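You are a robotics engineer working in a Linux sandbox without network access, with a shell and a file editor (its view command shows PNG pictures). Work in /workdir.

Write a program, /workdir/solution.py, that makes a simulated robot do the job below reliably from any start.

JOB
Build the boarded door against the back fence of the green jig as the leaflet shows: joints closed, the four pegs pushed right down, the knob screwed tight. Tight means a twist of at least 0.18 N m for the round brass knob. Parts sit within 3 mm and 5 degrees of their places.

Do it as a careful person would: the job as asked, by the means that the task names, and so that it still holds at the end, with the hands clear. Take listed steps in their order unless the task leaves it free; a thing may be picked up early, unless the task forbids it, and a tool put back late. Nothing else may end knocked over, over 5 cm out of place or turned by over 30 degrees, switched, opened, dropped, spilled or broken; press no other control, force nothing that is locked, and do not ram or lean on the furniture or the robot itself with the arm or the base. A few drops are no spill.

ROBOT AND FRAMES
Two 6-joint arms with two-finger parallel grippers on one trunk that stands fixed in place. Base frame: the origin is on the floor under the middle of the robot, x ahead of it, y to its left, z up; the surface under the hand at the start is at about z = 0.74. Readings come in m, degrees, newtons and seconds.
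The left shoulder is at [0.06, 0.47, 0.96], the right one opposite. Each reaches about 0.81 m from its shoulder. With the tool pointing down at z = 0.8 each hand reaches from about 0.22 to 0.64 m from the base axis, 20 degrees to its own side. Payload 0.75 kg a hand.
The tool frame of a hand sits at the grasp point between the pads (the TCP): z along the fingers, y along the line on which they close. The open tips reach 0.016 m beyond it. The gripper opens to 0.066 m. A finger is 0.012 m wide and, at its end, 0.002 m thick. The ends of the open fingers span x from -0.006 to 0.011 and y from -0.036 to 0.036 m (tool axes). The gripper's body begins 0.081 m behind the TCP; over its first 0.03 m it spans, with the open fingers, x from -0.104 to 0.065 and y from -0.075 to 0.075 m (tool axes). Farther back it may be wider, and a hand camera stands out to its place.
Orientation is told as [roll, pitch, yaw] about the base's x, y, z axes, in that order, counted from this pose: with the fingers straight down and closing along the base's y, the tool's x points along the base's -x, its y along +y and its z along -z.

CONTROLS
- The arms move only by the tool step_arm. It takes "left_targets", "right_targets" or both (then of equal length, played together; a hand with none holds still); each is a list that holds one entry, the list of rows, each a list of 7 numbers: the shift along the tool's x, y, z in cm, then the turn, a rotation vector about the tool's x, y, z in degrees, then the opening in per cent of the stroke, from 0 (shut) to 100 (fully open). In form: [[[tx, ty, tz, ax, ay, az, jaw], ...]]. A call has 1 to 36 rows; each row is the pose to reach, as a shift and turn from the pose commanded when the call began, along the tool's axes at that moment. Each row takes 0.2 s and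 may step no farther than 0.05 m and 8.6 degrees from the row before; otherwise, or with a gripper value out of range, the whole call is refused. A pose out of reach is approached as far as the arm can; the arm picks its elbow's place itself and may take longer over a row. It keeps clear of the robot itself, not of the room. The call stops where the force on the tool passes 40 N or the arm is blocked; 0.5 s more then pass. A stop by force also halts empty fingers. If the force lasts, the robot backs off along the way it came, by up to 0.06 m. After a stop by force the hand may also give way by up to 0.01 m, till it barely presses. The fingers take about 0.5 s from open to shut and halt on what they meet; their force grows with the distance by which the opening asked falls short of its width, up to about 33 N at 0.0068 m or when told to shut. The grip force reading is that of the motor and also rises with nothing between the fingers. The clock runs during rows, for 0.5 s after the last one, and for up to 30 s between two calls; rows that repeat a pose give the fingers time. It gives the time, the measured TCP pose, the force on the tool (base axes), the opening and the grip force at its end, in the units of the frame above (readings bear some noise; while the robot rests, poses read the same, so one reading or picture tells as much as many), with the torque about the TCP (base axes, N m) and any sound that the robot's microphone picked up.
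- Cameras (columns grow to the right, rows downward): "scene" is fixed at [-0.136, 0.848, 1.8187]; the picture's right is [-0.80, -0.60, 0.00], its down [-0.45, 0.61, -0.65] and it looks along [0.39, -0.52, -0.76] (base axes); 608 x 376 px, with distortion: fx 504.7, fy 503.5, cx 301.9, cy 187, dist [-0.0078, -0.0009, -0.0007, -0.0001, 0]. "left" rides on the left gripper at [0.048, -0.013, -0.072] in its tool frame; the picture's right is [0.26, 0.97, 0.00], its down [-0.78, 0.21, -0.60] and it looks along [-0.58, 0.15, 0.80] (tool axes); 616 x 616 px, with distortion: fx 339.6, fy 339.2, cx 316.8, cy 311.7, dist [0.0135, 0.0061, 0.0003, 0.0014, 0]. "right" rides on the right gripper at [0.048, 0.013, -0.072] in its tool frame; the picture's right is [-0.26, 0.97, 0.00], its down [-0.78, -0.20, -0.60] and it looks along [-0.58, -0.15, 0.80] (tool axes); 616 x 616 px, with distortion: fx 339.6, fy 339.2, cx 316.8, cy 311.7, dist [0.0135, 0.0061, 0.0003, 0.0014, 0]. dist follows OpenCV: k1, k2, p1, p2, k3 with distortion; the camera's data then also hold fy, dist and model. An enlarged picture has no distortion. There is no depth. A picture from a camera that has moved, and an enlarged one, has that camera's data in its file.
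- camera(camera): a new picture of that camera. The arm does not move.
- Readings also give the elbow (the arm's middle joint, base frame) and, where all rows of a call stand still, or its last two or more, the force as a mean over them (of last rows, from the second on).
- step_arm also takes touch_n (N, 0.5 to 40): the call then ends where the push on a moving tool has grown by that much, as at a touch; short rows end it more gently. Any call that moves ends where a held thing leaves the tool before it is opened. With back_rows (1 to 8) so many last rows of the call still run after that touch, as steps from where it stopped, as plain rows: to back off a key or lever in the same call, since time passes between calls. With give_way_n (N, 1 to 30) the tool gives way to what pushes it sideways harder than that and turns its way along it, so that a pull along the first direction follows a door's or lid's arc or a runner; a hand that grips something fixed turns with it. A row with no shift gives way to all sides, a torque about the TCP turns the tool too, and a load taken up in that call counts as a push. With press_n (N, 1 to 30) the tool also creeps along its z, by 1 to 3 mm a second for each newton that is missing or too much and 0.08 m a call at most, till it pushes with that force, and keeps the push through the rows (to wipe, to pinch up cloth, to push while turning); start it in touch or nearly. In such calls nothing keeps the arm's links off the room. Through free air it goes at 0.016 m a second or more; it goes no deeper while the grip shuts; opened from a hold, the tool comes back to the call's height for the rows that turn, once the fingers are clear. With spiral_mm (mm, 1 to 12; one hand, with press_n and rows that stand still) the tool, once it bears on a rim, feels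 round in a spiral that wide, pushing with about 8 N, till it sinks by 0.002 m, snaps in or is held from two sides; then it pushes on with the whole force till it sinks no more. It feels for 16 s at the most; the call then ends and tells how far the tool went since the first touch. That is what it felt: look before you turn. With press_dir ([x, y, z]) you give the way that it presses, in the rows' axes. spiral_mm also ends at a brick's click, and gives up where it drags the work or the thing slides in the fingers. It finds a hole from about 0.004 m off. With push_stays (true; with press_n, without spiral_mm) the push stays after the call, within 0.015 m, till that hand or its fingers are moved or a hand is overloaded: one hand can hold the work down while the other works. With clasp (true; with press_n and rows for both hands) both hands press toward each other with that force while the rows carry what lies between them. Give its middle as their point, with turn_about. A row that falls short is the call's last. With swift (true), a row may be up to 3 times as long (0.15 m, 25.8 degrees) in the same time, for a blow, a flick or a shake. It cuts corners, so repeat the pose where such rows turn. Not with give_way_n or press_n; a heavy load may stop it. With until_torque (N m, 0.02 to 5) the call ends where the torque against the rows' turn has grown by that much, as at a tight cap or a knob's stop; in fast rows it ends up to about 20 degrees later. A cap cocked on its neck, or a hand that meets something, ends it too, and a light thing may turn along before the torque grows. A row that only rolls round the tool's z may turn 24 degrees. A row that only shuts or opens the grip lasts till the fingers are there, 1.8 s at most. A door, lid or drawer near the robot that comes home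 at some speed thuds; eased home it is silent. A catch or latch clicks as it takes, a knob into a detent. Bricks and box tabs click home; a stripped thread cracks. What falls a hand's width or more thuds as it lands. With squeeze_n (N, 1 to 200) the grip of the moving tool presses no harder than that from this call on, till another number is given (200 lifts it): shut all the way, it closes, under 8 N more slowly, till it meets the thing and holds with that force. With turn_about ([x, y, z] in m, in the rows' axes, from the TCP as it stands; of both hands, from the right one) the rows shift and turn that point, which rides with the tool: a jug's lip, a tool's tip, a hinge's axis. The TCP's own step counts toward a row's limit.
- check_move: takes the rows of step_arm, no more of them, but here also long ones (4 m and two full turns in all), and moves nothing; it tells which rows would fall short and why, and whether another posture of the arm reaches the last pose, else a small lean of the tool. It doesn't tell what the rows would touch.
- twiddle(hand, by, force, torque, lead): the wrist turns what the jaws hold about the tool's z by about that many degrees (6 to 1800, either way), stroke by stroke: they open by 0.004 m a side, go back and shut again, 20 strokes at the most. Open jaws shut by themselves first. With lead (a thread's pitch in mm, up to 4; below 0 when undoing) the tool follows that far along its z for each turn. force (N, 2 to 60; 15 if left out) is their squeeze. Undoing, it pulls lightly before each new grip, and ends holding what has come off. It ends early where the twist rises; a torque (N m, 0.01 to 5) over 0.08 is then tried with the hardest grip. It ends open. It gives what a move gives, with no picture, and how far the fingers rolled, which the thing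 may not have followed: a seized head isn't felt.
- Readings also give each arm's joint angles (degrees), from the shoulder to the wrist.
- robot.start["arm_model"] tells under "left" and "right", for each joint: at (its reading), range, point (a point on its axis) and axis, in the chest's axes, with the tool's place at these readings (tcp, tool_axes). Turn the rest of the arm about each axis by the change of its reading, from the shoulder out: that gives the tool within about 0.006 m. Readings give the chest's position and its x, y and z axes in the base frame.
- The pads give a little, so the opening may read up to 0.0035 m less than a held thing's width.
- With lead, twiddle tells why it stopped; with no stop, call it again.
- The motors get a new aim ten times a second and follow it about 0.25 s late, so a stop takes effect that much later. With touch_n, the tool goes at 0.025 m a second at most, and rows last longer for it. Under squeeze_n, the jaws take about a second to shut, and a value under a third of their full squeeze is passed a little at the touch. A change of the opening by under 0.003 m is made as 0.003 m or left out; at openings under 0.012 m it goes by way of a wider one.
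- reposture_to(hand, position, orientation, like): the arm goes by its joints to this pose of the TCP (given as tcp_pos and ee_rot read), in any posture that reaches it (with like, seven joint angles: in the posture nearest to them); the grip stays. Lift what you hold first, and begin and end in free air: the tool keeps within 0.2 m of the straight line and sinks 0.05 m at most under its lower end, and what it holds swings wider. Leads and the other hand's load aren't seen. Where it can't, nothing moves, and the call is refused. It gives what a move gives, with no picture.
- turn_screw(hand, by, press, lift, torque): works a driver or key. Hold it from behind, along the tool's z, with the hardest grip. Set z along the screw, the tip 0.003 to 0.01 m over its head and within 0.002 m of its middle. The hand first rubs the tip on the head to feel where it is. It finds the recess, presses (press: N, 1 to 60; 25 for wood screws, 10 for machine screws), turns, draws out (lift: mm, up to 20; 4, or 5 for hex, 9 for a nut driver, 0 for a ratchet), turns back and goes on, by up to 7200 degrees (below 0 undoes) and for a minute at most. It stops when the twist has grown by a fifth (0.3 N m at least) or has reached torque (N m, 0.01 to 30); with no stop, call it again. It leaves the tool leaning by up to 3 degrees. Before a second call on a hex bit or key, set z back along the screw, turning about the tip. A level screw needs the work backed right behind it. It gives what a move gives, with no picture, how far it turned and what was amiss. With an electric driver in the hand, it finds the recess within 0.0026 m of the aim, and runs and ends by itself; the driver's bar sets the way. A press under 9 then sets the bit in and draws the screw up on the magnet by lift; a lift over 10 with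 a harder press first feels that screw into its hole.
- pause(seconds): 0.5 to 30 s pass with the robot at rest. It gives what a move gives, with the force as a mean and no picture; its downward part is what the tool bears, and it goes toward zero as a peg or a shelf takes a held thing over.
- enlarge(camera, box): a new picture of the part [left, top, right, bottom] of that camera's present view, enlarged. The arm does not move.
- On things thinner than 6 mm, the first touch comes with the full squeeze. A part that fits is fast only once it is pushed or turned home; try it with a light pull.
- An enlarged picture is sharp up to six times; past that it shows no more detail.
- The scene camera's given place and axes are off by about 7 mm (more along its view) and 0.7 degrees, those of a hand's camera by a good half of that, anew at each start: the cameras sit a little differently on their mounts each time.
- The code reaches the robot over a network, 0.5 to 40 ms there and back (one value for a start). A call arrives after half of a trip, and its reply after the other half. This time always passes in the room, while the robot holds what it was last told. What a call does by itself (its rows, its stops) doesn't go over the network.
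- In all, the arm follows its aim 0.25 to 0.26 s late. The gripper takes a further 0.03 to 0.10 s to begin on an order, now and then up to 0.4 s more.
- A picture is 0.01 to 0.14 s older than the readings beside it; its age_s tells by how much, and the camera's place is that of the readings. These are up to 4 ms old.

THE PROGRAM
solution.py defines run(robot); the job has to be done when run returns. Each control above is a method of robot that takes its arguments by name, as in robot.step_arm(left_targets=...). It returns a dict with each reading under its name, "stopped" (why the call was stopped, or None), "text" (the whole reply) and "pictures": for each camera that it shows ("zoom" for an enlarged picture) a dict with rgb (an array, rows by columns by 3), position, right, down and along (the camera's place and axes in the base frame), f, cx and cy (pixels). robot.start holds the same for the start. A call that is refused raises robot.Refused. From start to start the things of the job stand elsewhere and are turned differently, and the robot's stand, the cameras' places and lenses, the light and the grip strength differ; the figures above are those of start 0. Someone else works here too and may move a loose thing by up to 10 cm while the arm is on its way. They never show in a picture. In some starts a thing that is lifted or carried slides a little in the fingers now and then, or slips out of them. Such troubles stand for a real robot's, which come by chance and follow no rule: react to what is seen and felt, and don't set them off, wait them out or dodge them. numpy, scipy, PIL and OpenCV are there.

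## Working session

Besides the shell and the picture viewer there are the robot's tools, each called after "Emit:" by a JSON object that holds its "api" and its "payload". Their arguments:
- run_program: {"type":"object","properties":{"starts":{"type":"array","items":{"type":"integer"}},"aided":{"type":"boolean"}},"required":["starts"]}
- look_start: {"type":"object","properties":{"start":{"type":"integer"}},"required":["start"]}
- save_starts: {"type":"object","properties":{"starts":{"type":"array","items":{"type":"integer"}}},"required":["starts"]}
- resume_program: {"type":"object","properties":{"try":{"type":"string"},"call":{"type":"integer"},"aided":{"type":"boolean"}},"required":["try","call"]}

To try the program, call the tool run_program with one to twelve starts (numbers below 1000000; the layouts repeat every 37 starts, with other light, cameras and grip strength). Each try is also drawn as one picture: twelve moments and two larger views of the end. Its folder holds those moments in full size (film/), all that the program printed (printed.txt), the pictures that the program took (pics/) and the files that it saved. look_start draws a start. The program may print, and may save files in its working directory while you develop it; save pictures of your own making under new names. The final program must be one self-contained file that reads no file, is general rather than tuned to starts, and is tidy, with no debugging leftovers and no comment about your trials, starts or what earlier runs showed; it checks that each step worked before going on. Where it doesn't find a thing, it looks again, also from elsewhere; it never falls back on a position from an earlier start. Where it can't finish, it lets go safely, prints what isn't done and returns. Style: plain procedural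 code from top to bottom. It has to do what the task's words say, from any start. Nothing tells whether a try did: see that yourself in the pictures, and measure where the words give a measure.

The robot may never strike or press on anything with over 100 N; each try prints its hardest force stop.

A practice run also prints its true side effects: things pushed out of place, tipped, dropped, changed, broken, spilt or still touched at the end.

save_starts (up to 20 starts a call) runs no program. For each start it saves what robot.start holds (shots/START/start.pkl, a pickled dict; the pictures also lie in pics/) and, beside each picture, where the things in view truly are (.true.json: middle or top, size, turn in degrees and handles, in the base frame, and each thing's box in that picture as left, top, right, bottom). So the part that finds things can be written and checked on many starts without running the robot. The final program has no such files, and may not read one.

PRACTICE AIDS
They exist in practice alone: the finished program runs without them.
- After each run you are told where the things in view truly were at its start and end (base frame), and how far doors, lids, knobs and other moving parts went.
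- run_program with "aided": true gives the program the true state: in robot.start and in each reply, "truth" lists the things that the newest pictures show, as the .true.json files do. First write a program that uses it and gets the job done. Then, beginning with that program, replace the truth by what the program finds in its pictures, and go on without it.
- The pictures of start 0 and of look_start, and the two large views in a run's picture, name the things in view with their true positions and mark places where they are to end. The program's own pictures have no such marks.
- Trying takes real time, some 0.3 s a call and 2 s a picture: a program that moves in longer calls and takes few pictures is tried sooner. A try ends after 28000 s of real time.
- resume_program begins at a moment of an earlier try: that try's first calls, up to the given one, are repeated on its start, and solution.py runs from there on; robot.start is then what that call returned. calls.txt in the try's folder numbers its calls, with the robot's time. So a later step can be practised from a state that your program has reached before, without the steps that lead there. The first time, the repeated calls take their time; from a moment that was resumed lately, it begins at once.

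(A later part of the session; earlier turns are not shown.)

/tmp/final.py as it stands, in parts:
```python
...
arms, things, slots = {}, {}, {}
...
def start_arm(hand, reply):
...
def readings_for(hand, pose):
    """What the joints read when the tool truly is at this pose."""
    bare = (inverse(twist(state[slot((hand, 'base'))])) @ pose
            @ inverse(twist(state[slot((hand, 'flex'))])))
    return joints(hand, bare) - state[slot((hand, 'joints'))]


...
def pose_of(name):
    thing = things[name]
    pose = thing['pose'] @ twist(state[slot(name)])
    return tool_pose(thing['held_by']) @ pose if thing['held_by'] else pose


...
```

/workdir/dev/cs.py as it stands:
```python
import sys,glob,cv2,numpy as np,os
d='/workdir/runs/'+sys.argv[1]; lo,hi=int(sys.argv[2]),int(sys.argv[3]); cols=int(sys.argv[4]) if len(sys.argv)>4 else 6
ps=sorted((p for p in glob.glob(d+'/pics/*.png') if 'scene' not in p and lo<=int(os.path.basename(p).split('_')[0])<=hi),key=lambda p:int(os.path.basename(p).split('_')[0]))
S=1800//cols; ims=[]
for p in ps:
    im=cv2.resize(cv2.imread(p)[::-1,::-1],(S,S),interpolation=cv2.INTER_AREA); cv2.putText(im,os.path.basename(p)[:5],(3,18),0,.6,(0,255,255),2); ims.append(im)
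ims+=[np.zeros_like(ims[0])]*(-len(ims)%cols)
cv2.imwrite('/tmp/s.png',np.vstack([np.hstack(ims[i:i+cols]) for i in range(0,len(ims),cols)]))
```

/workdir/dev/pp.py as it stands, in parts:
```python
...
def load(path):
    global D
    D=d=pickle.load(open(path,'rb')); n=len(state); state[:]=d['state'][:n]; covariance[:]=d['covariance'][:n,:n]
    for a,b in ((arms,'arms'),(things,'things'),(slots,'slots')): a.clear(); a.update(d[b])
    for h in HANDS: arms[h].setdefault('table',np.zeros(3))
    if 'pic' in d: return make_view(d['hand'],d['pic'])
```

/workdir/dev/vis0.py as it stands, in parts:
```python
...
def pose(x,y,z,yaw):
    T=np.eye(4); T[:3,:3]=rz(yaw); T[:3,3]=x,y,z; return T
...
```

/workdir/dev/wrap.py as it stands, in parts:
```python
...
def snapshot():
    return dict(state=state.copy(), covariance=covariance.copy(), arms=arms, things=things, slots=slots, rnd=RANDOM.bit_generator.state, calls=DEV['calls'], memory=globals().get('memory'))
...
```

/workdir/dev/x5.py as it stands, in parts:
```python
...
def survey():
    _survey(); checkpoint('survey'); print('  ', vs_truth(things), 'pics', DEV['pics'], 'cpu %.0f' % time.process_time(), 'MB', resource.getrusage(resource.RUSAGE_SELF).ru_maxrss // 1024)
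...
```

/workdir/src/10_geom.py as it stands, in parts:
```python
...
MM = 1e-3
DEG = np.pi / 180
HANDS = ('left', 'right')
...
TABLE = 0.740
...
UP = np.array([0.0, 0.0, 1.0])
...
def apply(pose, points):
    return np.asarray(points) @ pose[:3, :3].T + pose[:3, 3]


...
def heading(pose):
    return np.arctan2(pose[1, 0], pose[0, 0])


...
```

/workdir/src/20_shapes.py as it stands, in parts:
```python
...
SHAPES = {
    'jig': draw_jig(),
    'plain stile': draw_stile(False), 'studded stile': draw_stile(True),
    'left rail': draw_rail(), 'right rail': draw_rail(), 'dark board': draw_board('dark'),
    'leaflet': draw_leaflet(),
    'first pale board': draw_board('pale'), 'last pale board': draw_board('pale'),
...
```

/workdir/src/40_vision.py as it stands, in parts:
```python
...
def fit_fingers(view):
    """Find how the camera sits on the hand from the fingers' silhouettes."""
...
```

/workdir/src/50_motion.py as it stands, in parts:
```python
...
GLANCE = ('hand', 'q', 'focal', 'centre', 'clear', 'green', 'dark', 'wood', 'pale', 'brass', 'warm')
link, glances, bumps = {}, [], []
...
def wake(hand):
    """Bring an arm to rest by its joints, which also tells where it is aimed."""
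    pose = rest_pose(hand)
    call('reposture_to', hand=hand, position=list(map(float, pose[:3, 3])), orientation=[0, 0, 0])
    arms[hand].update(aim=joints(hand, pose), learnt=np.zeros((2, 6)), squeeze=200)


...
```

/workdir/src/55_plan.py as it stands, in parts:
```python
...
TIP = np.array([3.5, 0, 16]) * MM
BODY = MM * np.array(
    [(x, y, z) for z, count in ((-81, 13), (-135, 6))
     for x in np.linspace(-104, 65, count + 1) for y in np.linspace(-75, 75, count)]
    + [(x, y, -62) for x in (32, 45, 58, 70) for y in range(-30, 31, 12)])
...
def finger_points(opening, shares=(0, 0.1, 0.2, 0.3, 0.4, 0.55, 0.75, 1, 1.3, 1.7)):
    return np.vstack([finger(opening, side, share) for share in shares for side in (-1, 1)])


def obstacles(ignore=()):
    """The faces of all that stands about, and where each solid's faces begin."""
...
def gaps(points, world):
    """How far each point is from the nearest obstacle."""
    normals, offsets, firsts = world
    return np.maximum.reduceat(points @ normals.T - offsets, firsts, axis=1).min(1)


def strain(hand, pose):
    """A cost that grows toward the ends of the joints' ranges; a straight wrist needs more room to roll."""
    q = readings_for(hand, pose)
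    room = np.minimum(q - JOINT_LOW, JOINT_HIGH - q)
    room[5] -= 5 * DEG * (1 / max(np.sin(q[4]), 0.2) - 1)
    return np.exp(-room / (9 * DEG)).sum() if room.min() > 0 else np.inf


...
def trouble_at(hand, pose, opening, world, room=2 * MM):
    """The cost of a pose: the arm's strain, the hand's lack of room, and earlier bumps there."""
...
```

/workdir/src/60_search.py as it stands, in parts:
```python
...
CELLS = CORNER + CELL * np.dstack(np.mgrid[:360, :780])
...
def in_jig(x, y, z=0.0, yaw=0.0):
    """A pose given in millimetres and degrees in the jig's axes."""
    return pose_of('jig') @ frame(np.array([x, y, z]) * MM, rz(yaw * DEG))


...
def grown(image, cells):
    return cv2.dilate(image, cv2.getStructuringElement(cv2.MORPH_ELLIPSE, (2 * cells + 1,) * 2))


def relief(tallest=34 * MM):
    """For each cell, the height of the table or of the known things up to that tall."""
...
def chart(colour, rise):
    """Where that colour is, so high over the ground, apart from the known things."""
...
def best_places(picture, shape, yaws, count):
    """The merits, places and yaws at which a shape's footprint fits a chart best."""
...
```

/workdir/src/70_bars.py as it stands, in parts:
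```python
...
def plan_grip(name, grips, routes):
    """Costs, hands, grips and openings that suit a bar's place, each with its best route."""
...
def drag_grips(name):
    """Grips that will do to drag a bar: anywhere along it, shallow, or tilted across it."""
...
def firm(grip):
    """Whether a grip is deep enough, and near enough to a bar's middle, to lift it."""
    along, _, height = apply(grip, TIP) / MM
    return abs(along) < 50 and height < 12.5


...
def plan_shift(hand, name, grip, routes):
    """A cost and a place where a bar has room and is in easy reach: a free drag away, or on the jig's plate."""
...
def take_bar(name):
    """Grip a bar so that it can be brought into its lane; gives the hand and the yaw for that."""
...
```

View /tmp/s.png

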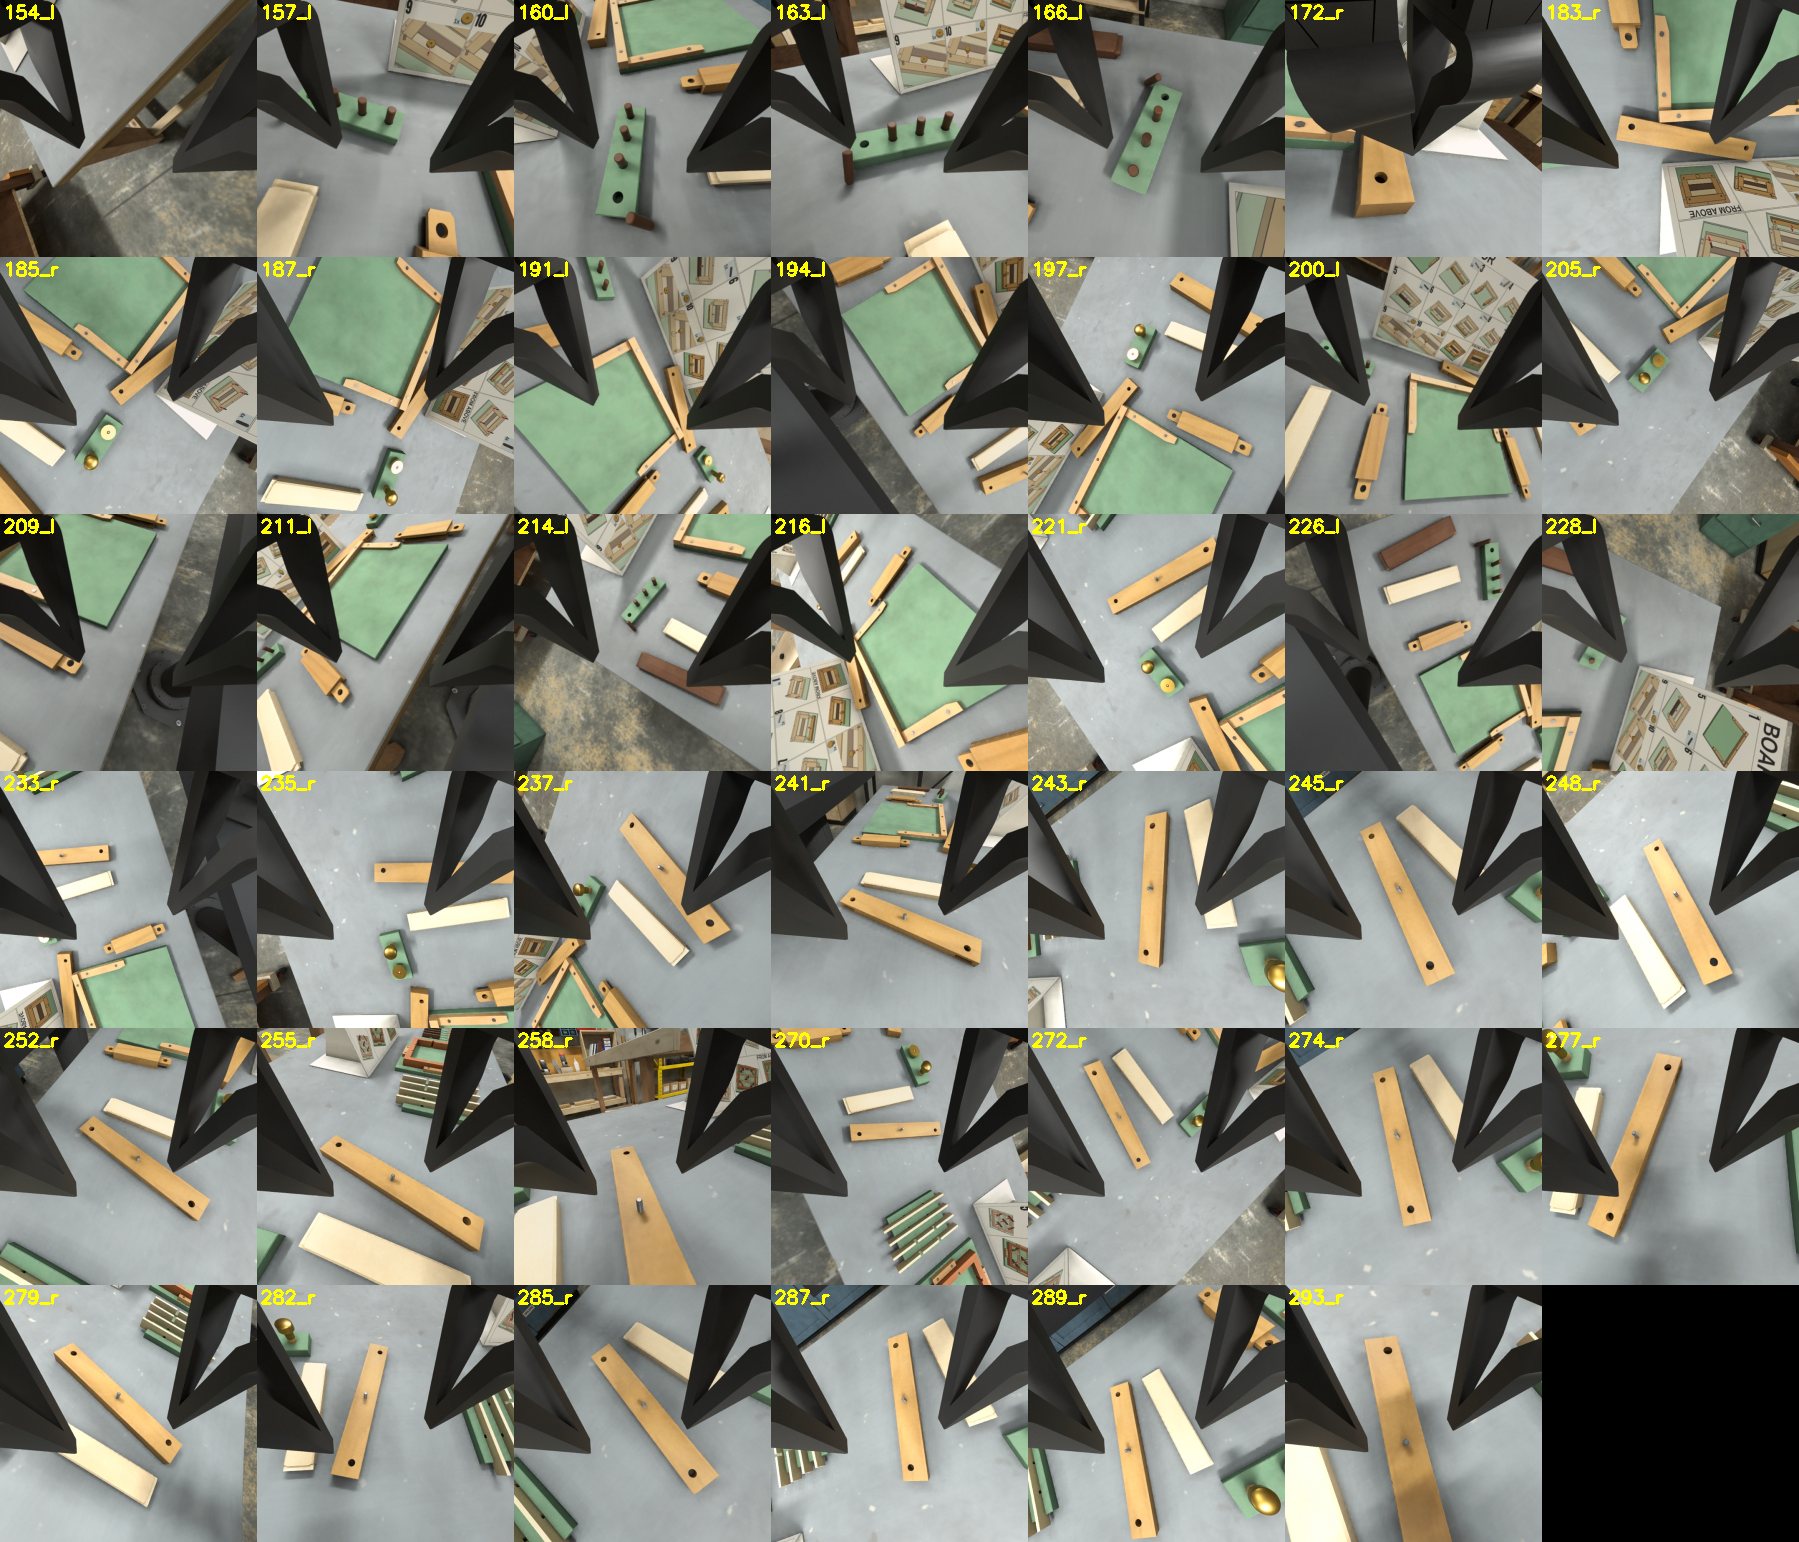

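```bash
cd /workdir; cat dev/x5.py; cat > dev/z6.py <<'E'

def run(robot):
    link['robot'] = robot; DEV['limit'] = 260
    for hand in HANDS: start_arm(hand, robot.start)
    try:
        for hand in HANDS: wake(hand)
        survey()
        d = snapshot(); d['recent'] = glances[-3:]; pickle.dump(d, open('cp_survey.pkl', 'wb')); print('survey', DEV['calls'])
        name = 'plain stile'
        print(pose_of(name)[:3, 3] / MM, heading(pose_of(name)) / DEG, 'leaflet' in things)
        take_bar(name); print('taken', DEV['calls'])
    except (Trouble, RuntimeError) as t: print(t)
E
./mk z6
```

```text
def vs_truth(names):
    TR = seen_truth(); out = []
    for n in names:
        if n not in things or n == 'jig' or not TR: continue
        P = pose_of(n); c = apply(P, SHAPES[n]['size'][2] / 2 * UP + [.0965 * (n == 'leaflet'), 0, 0]); t = min(TR, key=lambda t: np.linalg.norm(c[:2] - t['centre'][:2]))
        y = {'plain stile': 180, 'studded stile': 0, 'door rail': -90}.get(t['name']); e = np.linalg.norm(c[:2] - t['centre'][:2]) / MM
        bad = (y is not None and abs(wrap(heading(P) - (t['yaw'] + y) * DEG)) > 1) or ('stile' in n and n != t['name'])
        out.append('%s%.0f%s' % (ab(n), e, '!!' * int(bad)))
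    return ' '.join(out)
_survey = survey
def survey():
    _survey(); checkpoint('survey'); print('  ', vs_truth(things), 'pics', DEV['pics'], 'cpu %.0f' % time.process_time(), 'MB', resource.getrusage(resource.RUSAGE_SELF).ru_maxrss // 1024)
import resource
_persist = persist
def persist(step, name):
    trace('=====', name); _persist(step, name); checkpoint(name)
```

Emit:
{"api": "run_program", "payload": {"starts": [70,55,107,144]}}

```text
start 70: the program ran to its end; ended at 339 s after 112 calls; force stops 0; side effects: none; picture: runs/053_start70/film.png
truly, at the start (base frame, m): plain stile middle [0.647, -0.113, 0.75], turned -94.0 degrees; studded stile middle [0.518, -0.503, 0.758], turned 164.0 degrees; door rail middle [0.427, 0.201, 0.75], turned -96.0 degrees; door rail middle [0.409, -0.222, 0.75], turned 94.0 degrees; pale door board middle [0.436, 0.337, 0.748], turned -6.0 degrees; dark door board middle [0.46, 0.423, 0.748], turned 5.0 degrees; pale door board middle [0.504, -0.407, 0.748], turned -3.0 degrees; walnut peg middle [0.611, 0.368, 0.757], turned 32.0 degrees; walnut peg middle [0.623, 0.31, 0.764], turned -104.0 degrees; walnut peg middle [0.615, 0.277, 0.764], turned -104.0 degrees; walnut peg middle [0.606, 0.244, 0.764], turned -104.0 degrees; brass knob rose middle [0.648, -0.308, 0.768], turned -88.0 degrees; round brass knob middle [0.65, -0.368, 0.781], turned -88.0 degrees; knob block middle [0.649, -0.338, 0.755], turned -88.0 degrees; short lattice strip middle [0.465, -0.714, 0.758], turned 0.0 degrees; short lattice strip middle [0.465, -0.748, 0.758], turned 0.0 degrees
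truly, at the end (base frame, m): plain stile middle [0.647, -0.113, 0.75], turned -94.0 degrees; studded stile middle [0.518, -0.503, 0.758], turned 164.0 degrees; door rail middle [0.427, 0.201, 0.75], turned -96.0 degrees; door rail middle [0.409, -0.222, 0.75], turned 94.0 degrees; pale door board middle [0.436, 0.337, 0.748], turned -6.0 degrees; dark door board middle [0.46, 0.423, 0.748], turned 5.0 degrees; pale door board middle [0.504, -0.407, 0.748], turned -3.0 degrees; walnut peg middle [0.611, 0.368, 0.757], turned 32.0 degrees; walnut peg middle [0.623, 0.31, 0.764], turned -104.0 degrees; walnut peg middle [0.615, 0.277, 0.764], turned -104.0 degrees; walnut peg middle [0.606, 0.244, 0.764], turned -104.0 degrees; brass knob rose middle [0.648, -0.308, 0.768], turned -88.0 degrees; round brass knob middle [0.65, -0.368, 0.781], turned -88.0 degrees; peg block middle [0.619, 0.294, 0.749], turned -104.0 degrees; leaflet middle [0.801, 0.031, 0.873], turned -94.0 degrees; short lattice strip middle [0.465, -0.714, 0.758], turned 0.0 degrees
survey 112
[ 645.2 -113.2  740. ] 85.6325118584275 True
no way to reach the plain stile

start 55: the program ran to its end; ended at 434 s after 157 calls; force stops 0; side effects: bd stile is still touched; picture: runs/053_start55/film.png
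truly, at the start (base frame, m): plain stile middle [0.748, 0.34, 0.75], turned 109.0 degrees; studded stile middle [0.42, -0.22, 0.758], turned -1.0 degrees; door rail middle [0.359, 0.166, 0.75], turned 72.0 degrees; door rail middle [0.382, -0.297, 0.75], turned 81.0 degrees; pale door board middle [0.445, 0.314, 0.748], turned 168.0 degrees; dark door board middle [0.425, 0.443, 0.748], turned 6.0 degrees; pale door board middle [0.419, -0.458, 0.748], turned 118.0 degrees; walnut peg middle [0.563, 0.433, 0.758], turned -39.0 degrees; walnut peg middle [0.638, 0.352, 0.764], turned -95.0 degrees; walnut peg middle [0.607, 0.292, 0.756], turned 136.0 degrees; walnut peg middle [0.487, 0.227, 0.758], turned 26.0 degrees; brass knob rose middle [0.603, -0.277, 0.768], turned -68.0 degrees; round brass knob middle [0.626, -0.332, 0.781], turned -68.0 degrees; knob block middle [0.614, -0.305, 0.755], turned -68.0 degrees
truly, at the end (base frame, m): plain stile middle [0.402, -0.01, 0.762], turned 168.0 degrees; studded stile middle [0.42, -0.22, 0.758], turned -1.0 degrees; door rail middle [0.359, 0.166, 0.75], turned 72.0 degrees; door rail middle [0.382, -0.297, 0.75], turned 81.0 degrees; pale door board middle [0.445, 0.314, 0.748], turned 168.0 degrees; dark door board middle [0.425, 0.443, 0.748], turned 6.0 degrees; pale door board middle [0.419, -0.458, 0.748], turned 118.0 degrees; walnut peg middle [0.563, 0.433, 0.758], turned -39.0 degrees; walnut peg middle [0.638, 0.352, 0.764], turned -95.0 degrees; walnut peg middle [0.607, 0.292, 0.756], turned 136.0 degrees; brass knob rose middle [0.603, -0.277, 0.768], turned -68.0 degrees; round brass knob middle [0.626, -0.332, 0.781], turned -68.0 degrees; knob block middle [0.614, -0.305, 0.755], turned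 -68.0 degrees; peg block middle [0.637, 0.335, 0.749], turned -95.0 degrees; leaflet middle [0.817, -0.029, 0.873], turned -94.0 degrees
survey 125
[745.2 344.7 740.1] -70.27922970616424 True
taken 157

start 107: the program ran to its end; ended at 439 s after 165 calls; force stops 0; side effects: bd stile is still touched; picture: runs/053_start107/film.png
truly, at the start (base frame, m): plain stile middle [0.647, -0.113, 0.75], turned -94.0 degrees; studded stile middle [0.518, -0.503, 0.758], turned 164.0 degrees; door rail middle [0.427, 0.201, 0.75], turned -96.0 degrees; door rail middle [0.409, -0.222, 0.75], turned 94.0 degrees; pale door board middle [0.436, 0.337, 0.748], turned -6.0 degrees; dark door board middle [0.46, 0.423, 0.748], turned 5.0 degrees; pale door board middle [0.504, -0.407, 0.748], turned -3.0 degrees; walnut peg middle [0.611, 0.367, 0.757], turned 32.0 degrees; walnut peg middle [0.623, 0.31, 0.764], turned -104.0 degrees; walnut peg middle [0.615, 0.277, 0.764], turned -104.0 degrees; walnut peg middle [0.606, 0.244, 0.764], turned -104.0 degrees; brass knob rose middle [0.648, -0.309, 0.768], turned -88.0 degrees; round brass knob middle [0.65, -0.368, 0.781], turned -88.0 degrees
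truly, at the end (base frame, m): plain stile middle [0.402, -0.065, 0.762], turned -173.0 degrees; studded stile middle [0.518, -0.503, 0.758], turned 164.0 degrees; door rail middle [0.427, 0.201, 0.75], turned -96.0 degrees; door rail middle [0.409, -0.222, 0.75], turned 94.0 degrees; pale door board middle [0.436, 0.337, 0.748], turned -6.0 degrees; dark door board middle [0.46, 0.423, 0.748], turned 5.0 degrees; pale door board middle [0.504, -0.407, 0.748], turned -3.0 degrees; walnut peg middle [0.611, 0.367, 0.757], turned 32.0 degrees; walnut peg middle [0.623, 0.31, 0.764], turned -104.0 degrees; walnut peg middle [0.615, 0.277, 0.764], turned -104.0 degrees; walnut peg middle [0.606, 0.244, 0.764], turned -104.0 degrees; brass knob rose middle [0.648, -0.309, 0.768], turned -88.0 degrees; round brass knob middle [0.65, -0.368, 0.781], turned -88.0 degrees; knob block middle [0.649, -0.338, 0.755], turned -88.0 degrees; leaflet middle [0.802, 0.031, 0.873], turned -94.0 degrees; peg block middle [0.619, 0.294, 0.749], turned -104.0 degrees
survey 116
[ 644.5 -110.3  740. ] 86.24178094856386 True
taken 165

start 144: the program ran to its end; ended at 399 s after 130 calls; force stops 0; side effects: none; picture: runs/053_start144/film.png
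truly, at the start (base frame, m): plain stile middle [0.647, -0.113, 0.75], turned -94.0 degrees; studded stile middle [0.518, -0.503, 0.758], turned 164.0 degrees; door rail middle [0.427, 0.201, 0.75], turned -96.0 degrees; door rail middle [0.409, -0.222, 0.75], turned 94.0 degrees; pale door board middle [0.436, 0.337, 0.748], turned -6.0 degrees; dark door board middle [0.46, 0.423, 0.748], turned 5.0 degrees; pale door board middle [0.504, -0.407, 0.748], turned -3.0 degrees; walnut peg middle [0.611, 0.367, 0.757], turned 32.0 degrees; walnut peg middle [0.623, 0.31, 0.764], turned -104.0 degrees; walnut peg middle [0.615, 0.277, 0.764], turned -104.0 degrees; walnut peg middle [0.606, 0.244, 0.764], turned -104.0 degrees; brass knob rose middle [0.648, -0.309, 0.768], turned -88.0 degrees; round brass knob middle [0.65, -0.368, 0.781], turned -88.0 degrees; knob block middle [0.649, -0.338, 0.755], turned -88.0 degrees; peg block middle [0.619, 0.294, 0.749], turned -104.0 degrees
truly, at the end (base frame, m): plain stile middle [0.647, -0.113, 0.75], turned -94.0 degrees; studded stile middle [0.518, -0.503, 0.758], turned 164.0 degrees; door rail middle [0.427, 0.201, 0.75], turned -96.0 degrees; door rail middle [0.409, -0.222, 0.75], turned 94.0 degrees; pale door board middle [0.436, 0.337, 0.748], turned -6.0 degrees; dark door board middle [0.46, 0.423, 0.748], turned 5.0 degrees; pale door board middle [0.504, -0.407, 0.748], turned -3.0 degrees; walnut peg middle [0.611, 0.367, 0.757], turned 32.0 degrees; walnut peg middle [0.623, 0.31, 0.764], turned -104.0 degrees; walnut peg middle [0.615, 0.277, 0.764], turned -104.0 degrees; walnut peg middle [0.606, 0.244, 0.764], turned -104.0 degrees; brass knob rose middle [0.648, -0.309, 0.768], turned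 -88.0 degrees; round brass knob middle [0.65, -0.368, 0.781], turned -88.0 degrees; peg block middle [0.619, 0.294, 0.749], turned -104.0 degrees; leaflet middle [0.802, 0.031, 0.873], turned -94.0 degrees; short lattice strip middle [0.465, -0.714, 0.758], turned 0.0 degrees
survey 130
[ 643.8 -111.2  740. ] 85.76375386934957 True
no way to reach the plain stile
```

```bash
cd /workdir; python3 dev/cs.py 052_start55 29 68 4; ls runs/052_start55 runs/052_start55/film; sed -n 34,56p runs/052_start55/calls.txt | tr '\n' ';'; for n in 046 050 056 060 064; do python3 -c "
import json;d=json.load(open('runs/052_start55/pics/${n}_left.json'));print($((10#$n)),{k:d[k] for k in d if k in('position','along')})"; done; grep -n "^# \|# side\|# drag\|# raked" runs/053_start55/trace.txt | head; grep -c . runs/053_start55/trace.txt
```

```text
runs/052_start55:
calls.txt
film
film.png
pics
printed.txt
solution.py

runs/052_start55/film:
00_0s.png
01_29s.png
02_58s.png
03_79s.png
04_108s.png
05_141s.png
06_188s.png
07_242s.png
08_310s.png
09_371s.png
10_459s.png
11_558s.png
34 84.5 s camera;35 92.8 s step_arm;36 95.3 s step_arm;37 95.3 s camera;38 102.1 s step_arm;39 106.6 s step_arm;40 107.9 s step_arm;41 107.9 s camera;42 116.3 s step_arm;43 117.6 s step_arm;44 117.6 s camera;45 123.3 s step_arm;46 124.0 s step_arm;47 124.0 s camera;48 129.3 s step_arm;49 132.0 s step_arm;50 132.0 s camera;51 138.4 s step_arm;52 141.0 s step_arm;53 143.7 s step_arm;54 143.7 s camera;55 151.9 s step_arm;56 152.8 s step_arm;46 {'position': [0.5538, 0.3797, 0.936], 'along': [0.6514, 0.0148, -0.7586]}
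50 {'position': [0.6135, 0.3659, 0.9508], 'along': [0.428, -0.1949, -0.8825]}
56 {'position': [0.7095, 0.5496, 0.9037], 'along': [0.1229, -0.6741, -0.7284]}
60 {'position': [0.3649, 0.2382, 0.9373], 'along': [-0.1567, -0.3121, -0.9371]}
64 {'position': [0.3582, 0.0184, 0.8981], 'along': [-0.2055, 0.5241, -0.8265]}
12:c28 t68 # side plain stile 211.83073 0
41:c35 t89 # side studded stile -214.14952 0
68:c47 t127 # side left rail -160.9 2
85:c58 t156 # side right rail -151.2 2
178:c125 t364 # drag left [-47.3  -4.7  27.5] 53.0 [-345.2 -349.9   11.8]
202
```

View /tmp/s.png

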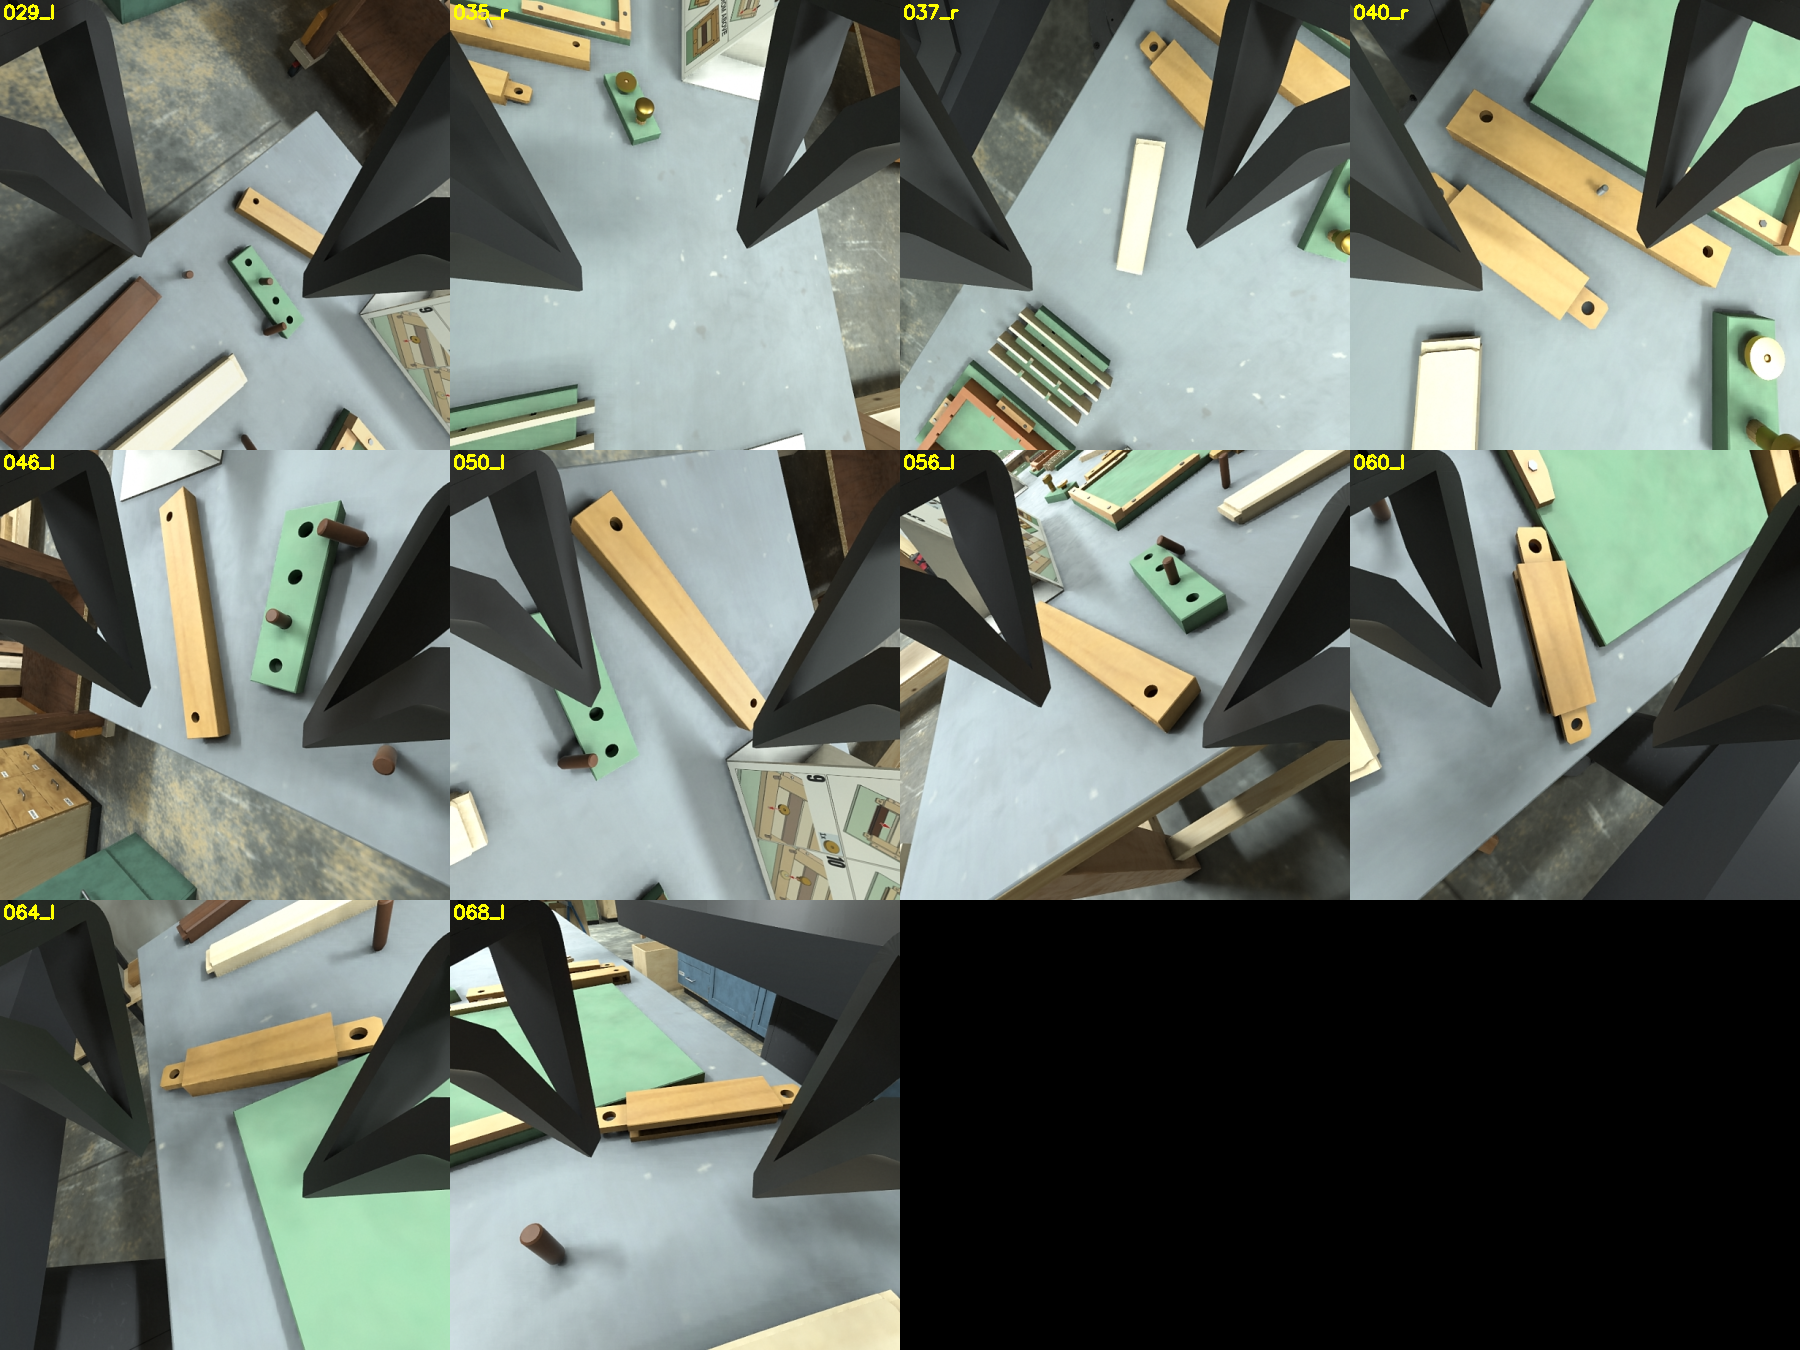

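```bash
cd /workdir; export OMP_NUM_THREADS=1; cat > dev/n6.py <<'E'
exec(open('/workdir/dev/lay.py').read())
for run in sys.argv[1:]:
  load('/workdir/runs/%s/cp_survey.pkl'%run)
  name='plain stile'; world=obstacles([name]); pose=pose_of(name)
  print(run,pose[:3,3]/MM, heading(pose)/DEG, pose_of('jig')[:3,3]/MM, pose_of('leaflet')[:3,3]/MM, heading(pose_of('leaflet'))/DEG, pose_of('knob block')[:3,3]/MM)
  def why(hand,T,op):
    q=readings_for(hand,T)
    return 'strain %.1f fingers %.1f body %.1f q %s'%(strain(hand,T),gaps(apply(T,finger_points(op)),world).min()/MM,gaps(apply(T,BODY),world).min()/MM,(q/DEG).round())
  o=sorted(plan_grip(name,drag_grips(name),[[]]),key=lambda o:o[0])
  for oo in (o,[x for x in o if firm(x[2])]):
    for c,h,g,op,r in oo[:4]: print('%.1f'%c,h,apply(g,TIP)/MM,g[:3,2],op/MM,why(h,pose@g,op))
  routes=[[in_jig(x,0,0,90) for x in (-172,-86)]]
  outline = SHAPES[name]['points'][SHAPES[name]['points'][:, 2] == 0] + 6 * MM * UP
  print('least',gaps(apply(pose,outline),world).min()/MM)
  for c,h,g,op,r in o[:3]:
    cc,p=plan_shift(h,name,g,routes); print(c,cc,None if p is None else (p[:3,3]/MM,heading(p)/DEG), 'now',trouble_at(h,pose@g,44*MM,world,0))
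E
timeout 300 python3 dev/n6.py 053_start70 053_start144 053_start107; grep -n "'leaflet'" -A8 src/20_shapes.py | head -30; grep -n "'jig'" -B2 -A12 src/20_shapes.py | head -60
```

```text
053_start70 [ 645.17 -113.22  740.01] 85.6325118584275 [592.6  -24.79 751.79] [624. -30. 740.] -14.0 [ 647.62 -338.55  739.73]
29.6 right [-118.     0.    14.5] [ 0.74 -0.   -0.67] 58.0 strain 1.1 fingers -22.1 body -9.8 q [ 9. 67. 49. 50. 64. 80.]
30.9 right [-118.      0.     13.83] [ 0.74 -0.2  -0.64] 58.0 strain 0.5 fingers -25.9 body -8.6 q [  11.   59.   67.   62.   48. -125.]
34.1 right [-118.      0.     13.93] [ 0.74 -0.14 -0.65] 58.0 strain 0.6 fingers -23.8 body -16.3 q [10. 61. 63. 58. 52. 62.]
34.2 right [-118.      0.     11.63] [ 0.74 -0.14 -0.65] 58.0 strain 0.6 fingers -24.1 body -16.9 q [  10.   61.   62.   57.   52. -117.]
54.5 right [-44.     0.    11.26] [ 0.21 -0.29 -0.94] 53.0 strain 1.1 fingers -46.6 body -37.9 q [ 29.  65.  42.  -2.  53. 122.]
56.2 right [-44.     0.    11.26] [ 0.21 -0.29 -0.94] 53.0 strain 1.5 fingers -49.0 body -38.5 q [ 29.  67.  37.  -2.  56. -57.]
57.3 right [-44.     0.    12.11] [ 0.41 -0.27 -0.87] 49.0 strain 0.7 fingers -50.3 body -40.0 q [ 26.  62.  49.  15.  44. -73.]
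57.4 right [-44.     0.    12.11] [ 0.41 -0.27 -0.87] 49.0 strain 0.6 fingers -47.8 body -41.9 q [ 25.  61.  52.  16.  42. 105.]
least -6.010842818761408
29.57110288515074 inf None now 20.123895451584993
30.874447002253433 inf None now 19.883531484434524
34.08407928241697 inf None now 23.653324202109882
053_start144 [ 643.84 -111.21  740.03] 85.76375386934957 [591.1  -22.84 751.87] [618. -44. 740.] -13.0 [ 646.4 -336.7  739.8]
37.8 right [-118.      0.     13.83] [ 0.74 -0.2  -0.64] 58.0 strain 0.5 fingers -35.1 body -14.5 q [  11.   59.   67.   62.   48. -126.]
38.4 right [-118.      0.     13.93] [ 0.74 -0.14 -0.65] 53.0 strain 0.6 fingers -33.9 body -16.4 q [10. 61. 62. 57. 52. 63.]
38.5 right [-118.      0.     11.63] [ 0.74 -0.14 -0.65] 58.0 strain 0.6 fingers -32.3 body -18.7 q [10. 61. 62. 57. 52. 63.]
41.6 right [-118.      0.     11.63] [ 0.74 -0.14 -0.65] 58.0 strain 0.6 fingers -33.4 body -23.5 q [  10.   61.   62.   58.   52. -117.]
55.9 right [-44.     0.    11.26] [ 0.21 -0.29 -0.94] 49.0 strain 1.2 fingers -45.3 body -40.4 q [ 29.  66.  40.  -2.  54. 122.]
57.1 right [-44.     0.    11.26] [ 0.21 -0.29 -0.94] 49.0 strain 1.4 fingers -47.8 body -40.5 q [ 30.  66.  38.  -2.  55. -57.]
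58.7 right [-44.     0.    12.11] [ 0.41 -0.27 -0.87] 49.0 strain 0.7 fingers -49.0 body -43.4 q [ 26.  62.  50.  16.  43. -73.]
58.9 right [-44.     0.    12.11] [ 0.41 -0.27 -0.87] 49.0 strain 0.7 fingers -46.5 body -45.6 q [ 25.  61.  51.  16.  43. 106.]
least -6.057837167923741
37.763183518426935 inf None now 27.08193108472529
38.3676523250588 inf None now 27.819345811014173
38.50338990691138 inf None now 28.412953643144206
053_start107 [ 644.47 -110.29  740.  ] 86.24178094856386 [591.25 -22.39 751.83] [705.36  41.12 740.31] -3.196629207236615 [ 648.44 -336.39  739.89]
2.4 right [-81.     0.    12.21] [ 0.41 -0.19 -0.89] 58.0 strain 0.6 fingers 4.0 body 23.1 q [ 21.  60.  53.  19.  48. 102.]
2.5 right [-118.      0.     11.36] [ 0.21 -0.2  -0.96] 58.0 strain 0.5 fingers 4.0 body 29.4 q [ 22.  59.  53.   4.  52. 112.]
2.5 right [-81.     0.    12.21] [ 0.41 -0.19 -0.89] 58.0 strain 0.6 fingers 4.0 body 22.7 q [ 22.  61.  50.  19.  50. -77.]
2.6 right [-118.      0.     11.36] [ 0.21 -0.2  -0.96] 58.0 strain 0.6 fingers 4.0 body 37.1 q [ 22.  60.  51.   4.  54. -67.]
10.8 right [-44.     0.    10.77] [ 0.59 -0.17 -0.79] 53.0 strain 0.9 fingers -3.8 body 22.6 q [ 21.  65.  48.  35.  48. -89.]
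11.1 right [-44.     0.    12.21] [ 0.41 -0.19 -0.89] 49.0 strain 1.0 fingers -3.5 body 23.4 q [ 24.  65.  43.  16.  52. 108.]
11.2 right [-44.     0.     9.91] [ 0.41 -0.19 -0.89] 58.0 strain 1.3 fingers -5.4 body 34.0 q [ 25.  66.  40.  16.  54. -71.]
11.3 right [-30.     0.    10.77] [ 0.59 -0.17 -0.79] 53.0 strain 1.1 fingers -4.8 body 28.0 q [ 22.  66.  44.  34.  49. -86.]
least 5.954658902106669
2.4494530602504114 32.353589148123554 (array([ 649.91, -141.21,  740.  ]), np.float64(89.79884885808289)) now 0.5734086158059667
2.479027040221625 32.4421183094114 (array([ 652.64, -137.35,  740.  ]), np.float64(84.6898469184154)) now 0.4890714846660694
2.5122660507658443 32.43985166626085 (array([ 652.04, -137.8 ,  740.  ]), np.float64(88.67511077753542)) now 0.6362216063213996
162:    'leaflet': draw_leaflet(),
163-    'first pale board': draw_board('pale'), 'last pale board': draw_board('pale'),
164-    'peg block': draw_stand(136, 40), 'knob block': draw_stand(116, 48, (-30, 30)),
165-    'knob': KNOB, 'rose': ROSE, **{name: PEG for name in PEGS},
166-}
167-
168-
157-               [lathe([(8, 0), (8, 17)]), lathe([(14, 17), (14, 26.7), (12, 28.3), (8, 29.2), (3, 30.2)])])
158-SHAPES = {
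159:    'jig': draw_jig(),
160-    'plain stile': draw_stile(False), 'studded stile': draw_stile(True),
161-    'left rail': draw_rail(), 'right rail': draw_rail(), 'dark board': draw_board('dark'),
162-    'leaflet': draw_leaflet(),
163-    'first pale board': draw_board('pale'), 'last pale board': draw_board('pale'),
164-    'peg block': draw_stand(136, 40), 'knob block': draw_stand(116, 48, (-30, 30)),
165-    'knob': KNOB, 'rose': ROSE, **{name: PEG for name in PEGS},
166-}
167-
168-
```

```bash
cd /workdir; cat dev/pp.py; grep -n "def draw_leaflet" -A22 src/20_shapes.py; grep -l "find_leaflet\|leaflet" dev/*.py; for r in runs/0[34]*_start* runs/053*; do [ -f $r/cp_survey.pkl ] && echo -n "$r "; done; echo; grep -h " l:[0-9.]* /" runs/053_start70/trace.txt runs/053_start144/trace.txt runs/053_start107/trace.txt | head -20
```

```text
exec(open('/workdir/dev/lib.py').read())
def load(path):
    global D
    D=d=pickle.load(open(path,'rb')); n=len(state); state[:]=d['state'][:n]; covariance[:]=d['covariance'][:n,:n]
    for a,b in ((arms,'arms'),(things,'things'),(slots,'slots')): a.clear(); a.update(d[b])
    for h in HANDS: arms[h].setdefault('table',np.zeros(3))
    if 'pic' in d: return make_view(d['hand'],d['pic'])
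126:def draw_leaflet():
127-    """A sheet that leans back by 27 degrees; the origin is under its lower edge."""
128-    wedge = prism(rect(0, 193, -210, 210), 0, 265)
129-    wedge['normals'] = np.r_[wedge['normals'], [(-0.891, 0, 0.454)]]
130-    wedge['offsets'] = np.r_[wedge['offsets'], 0]
131-    wedge['corners'][:4, 0] = 135 * MM
132-    lines = path([(190, -210), (0, -210), (0, 210), (190, 210)], 0)
133-    lines += [((0, y, 0), (135, y, 265)) for y in (-210, 210)]
134-    return drawing('warm', (193, 420, 265), [wedge], lines, pitch=6)
135-
136-
137-# The corners of a finger at its tip and 40 mm behind it, in the tool's axes.
138-FINGER_TIP = MM * np.array([(-1.34, 0.17, 16), (8.29, 0.17, 16),
139-                            (8.29, 1.97, 16), (-1.34, 1.97, 16)])
140-FINGER_ROOT = MM * np.array([(-15.3, 3.94, -24), (17.5, 4.32, -24),
141-                             (16.59, 18.84, -24), (-15.3, 12, -24)])
142-
143-
144-def finger(opening, side, share):
145-    """The section of a finger at that share of the way from tip to root."""
146-    corners = FINGER_TIP + share * (FINGER_ROOT - FINGER_TIP)
147-    return (corners + [0, 0.49 * opening, 0]) * [1, side, 1]
148-
dev/c10.py
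dev/c11.py
dev/c6.py
dev/c8.py
dev/c9.py
dev/lay.py
dev/n6.py
dev/x5.py
dev/x6.py
dev/x9.py
dev/y2.py
dev/z1.py
dev/z6.py
runs/030_start10 runs/030_start11 runs/030_start15 runs/030_start16 runs/030_start17 runs/030_start18 runs/030_start8 runs/033_start0 runs/033_start16 runs/033_start3 runs/033_start4 runs/033_start5 runs/033_start6 runs/033_start9 runs/034_start13 runs/034_start14 runs/034_start19 runs/034_start3 runs/034_start6 runs/034_start9 runs/035_start12 runs/035_start14 runs/035_start41 runs/035_start42 runs/035_start47 runs/035_start48 runs/035_start53 runs/035_start9 runs/038_start37 runs/038_start38 runs/038_start39 runs/038_start40 runs/038_start43 runs/038_start45 runs/038_start52 runs/038_start56 runs/039_start38 runs/039_start40 runs/039_start43 runs/039_start44 runs/039_start45 runs/039_start49 runs/039_start52 runs/039_start56 runs/040_start74 runs/040_start76 runs/040_start81 runs/040_start82 runs/040_start87 runs/040_start89 runs/040_start91 runs/040_start92 runs/044_start33 runs/053_start107 runs/053_start144 runs/053_start55 runs/053_start70 
c56 t160   v56 l:0.43 /7
c58 t164   v58 l:0.39 /44
c61 t172   v61 l:0.28 /12
c66 t188   v66 j:0.96 rr:0.94 db:0.90 l:0.44 /3
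c58 t157   v58 l:0.31 /54
c62 t168   v62 l:0.52 /9
c64 t172   v64 l:0.43 /47
c67 t180   v67 ps:0.87 l:0.41 /3
c69 t187   v69 j:0.79 ps:0.80 l:0.29 /12
c74 t204   v74 lr:0.95 db:0.85 l:0.28 /2
c55 t151   v55 l:0.90 /4
c65 t182   v65 j:0.62 lr:0.88 db:0.93 l:0.95 /14
c69 t191   v69 j:0.83 ss:0.72 lr:0.83 l:0.98 /13
```

```bash
cd /workdir; export OMP_NUM_THREADS=1; cat > dev/n9.py <<'E'
exec(open('/workdir/dev/pp.py').read())
def note(*a): pass
LAY=pickle.load(open('/workdir/dev/layouts.pkl','rb'))
def setup(run):
    fs=sorted(glob.glob('/workdir/runs/%s/look*.pkl'%run)); gl=[]; views=[]; k=None
    for i,f in enumerate(fs):
        d=pickle.load(open(f,'rb'))
        if 'leaflet' in d['things']: k=i; break
    for f in fs[:k-1]:
        v=load(f)
        if v['opening']>60*MM:
            fit_fingers(v)
        gl.append({key:v[key] for key in GLANCE})
    views=[load(f) for f in fs[k-1:k+2]]
    load(fs[k-1]); things.pop('leaflet',None); glances[:]=gl
    return views
def guesses(mode):
    picture = np.minimum(1, 2.5 * chart('warm', 12 * MM) + 1.5)
    x, y = (CELLS - pose_of('jig')[:2, 3]).transpose(2, 0, 1)
    picture[(x < 0.02) | (x > 0.18) | (np.abs(y) > 0.4)] = 0
    if mode: picture[grown(relief(1), mode) > TABLE + MM] = -1
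    return picture,best_places(picture, SHAPES['leaflet'], np.arange(-14, 15) * DEG, 3)
ims=[]
for run in sys.argv[1:]:
    load('/workdir/runs/%s/cp_survey.pkl'%run); L=pose_of('leaflet'); J=pose_of('jig')
    views=setup(run); out='%s J(%.0f,%.0f) was(%.0f,%.0f,%.0f)'%(run,*(J[:2,3]/MM),*(L[:2,3]/MM),heading(L)/DEG)
    for mode in (0,6):
        pic,G=guesses(mode); out+=' | '+' '.join('%.2f(%.0f,%.0f,%.0f)'%(m,x/MM,y/MM,a/DEG) for m,x,y,a in G[:2])
        ims.append(cv2.resize(((pic[200:][::-1,::-1]+1)*127).astype(np.uint8),None,fx=1,fy=1))
    print(out,flush=True)
cv2.imwrite('/tmp/s.png',np.vstack([np.hstack(ims[i:i+2]) for i in range(0,len(ims),2)]))
E
timeout 500 python3 dev/n9.py 053_start70 053_start144 053_start107 053_start55 040_start74 040_start92
```

```text
053_start70 J(593,-25) was(624,-30,-14) | 0.52(616,-198,10) 0.47(624,-30,-14) | 0.50(690,-52,-5) 0.49(666,-184,-11)
053_start144 J(591,-23) was(618,-44,-13) | 0.51(612,-192,10) 0.46(700,44,-3) | 0.49(686,-62,-6) 0.47(698,44,-3)
053_start107 J(591,-22) was(705,41,-3) | 0.50(698,16,-2) 0.47(700,72,-2) | 0.52(696,16,-2) 0.48(700,72,-3)
053_start55 J(594,-23) was(722,-19,-4) | 0.39(710,-68,-4) 0.35(714,-14,-4) | 0.39(710,-68,-4) 0.35(714,-10,-4)
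040_start74 J(594,76) was(695,157,5) | 0.61(682,194,5) 0.59(686,140,5) | 0.61(682,194,5) 0.59(686,140,5)
040_start92 J(593,-23) was(724,-18,-4) | 0.49(710,-18,-4) 0.46(708,-72,-4) | 0.49(710,-18,-4) 0.46(708,-72,-4)
```

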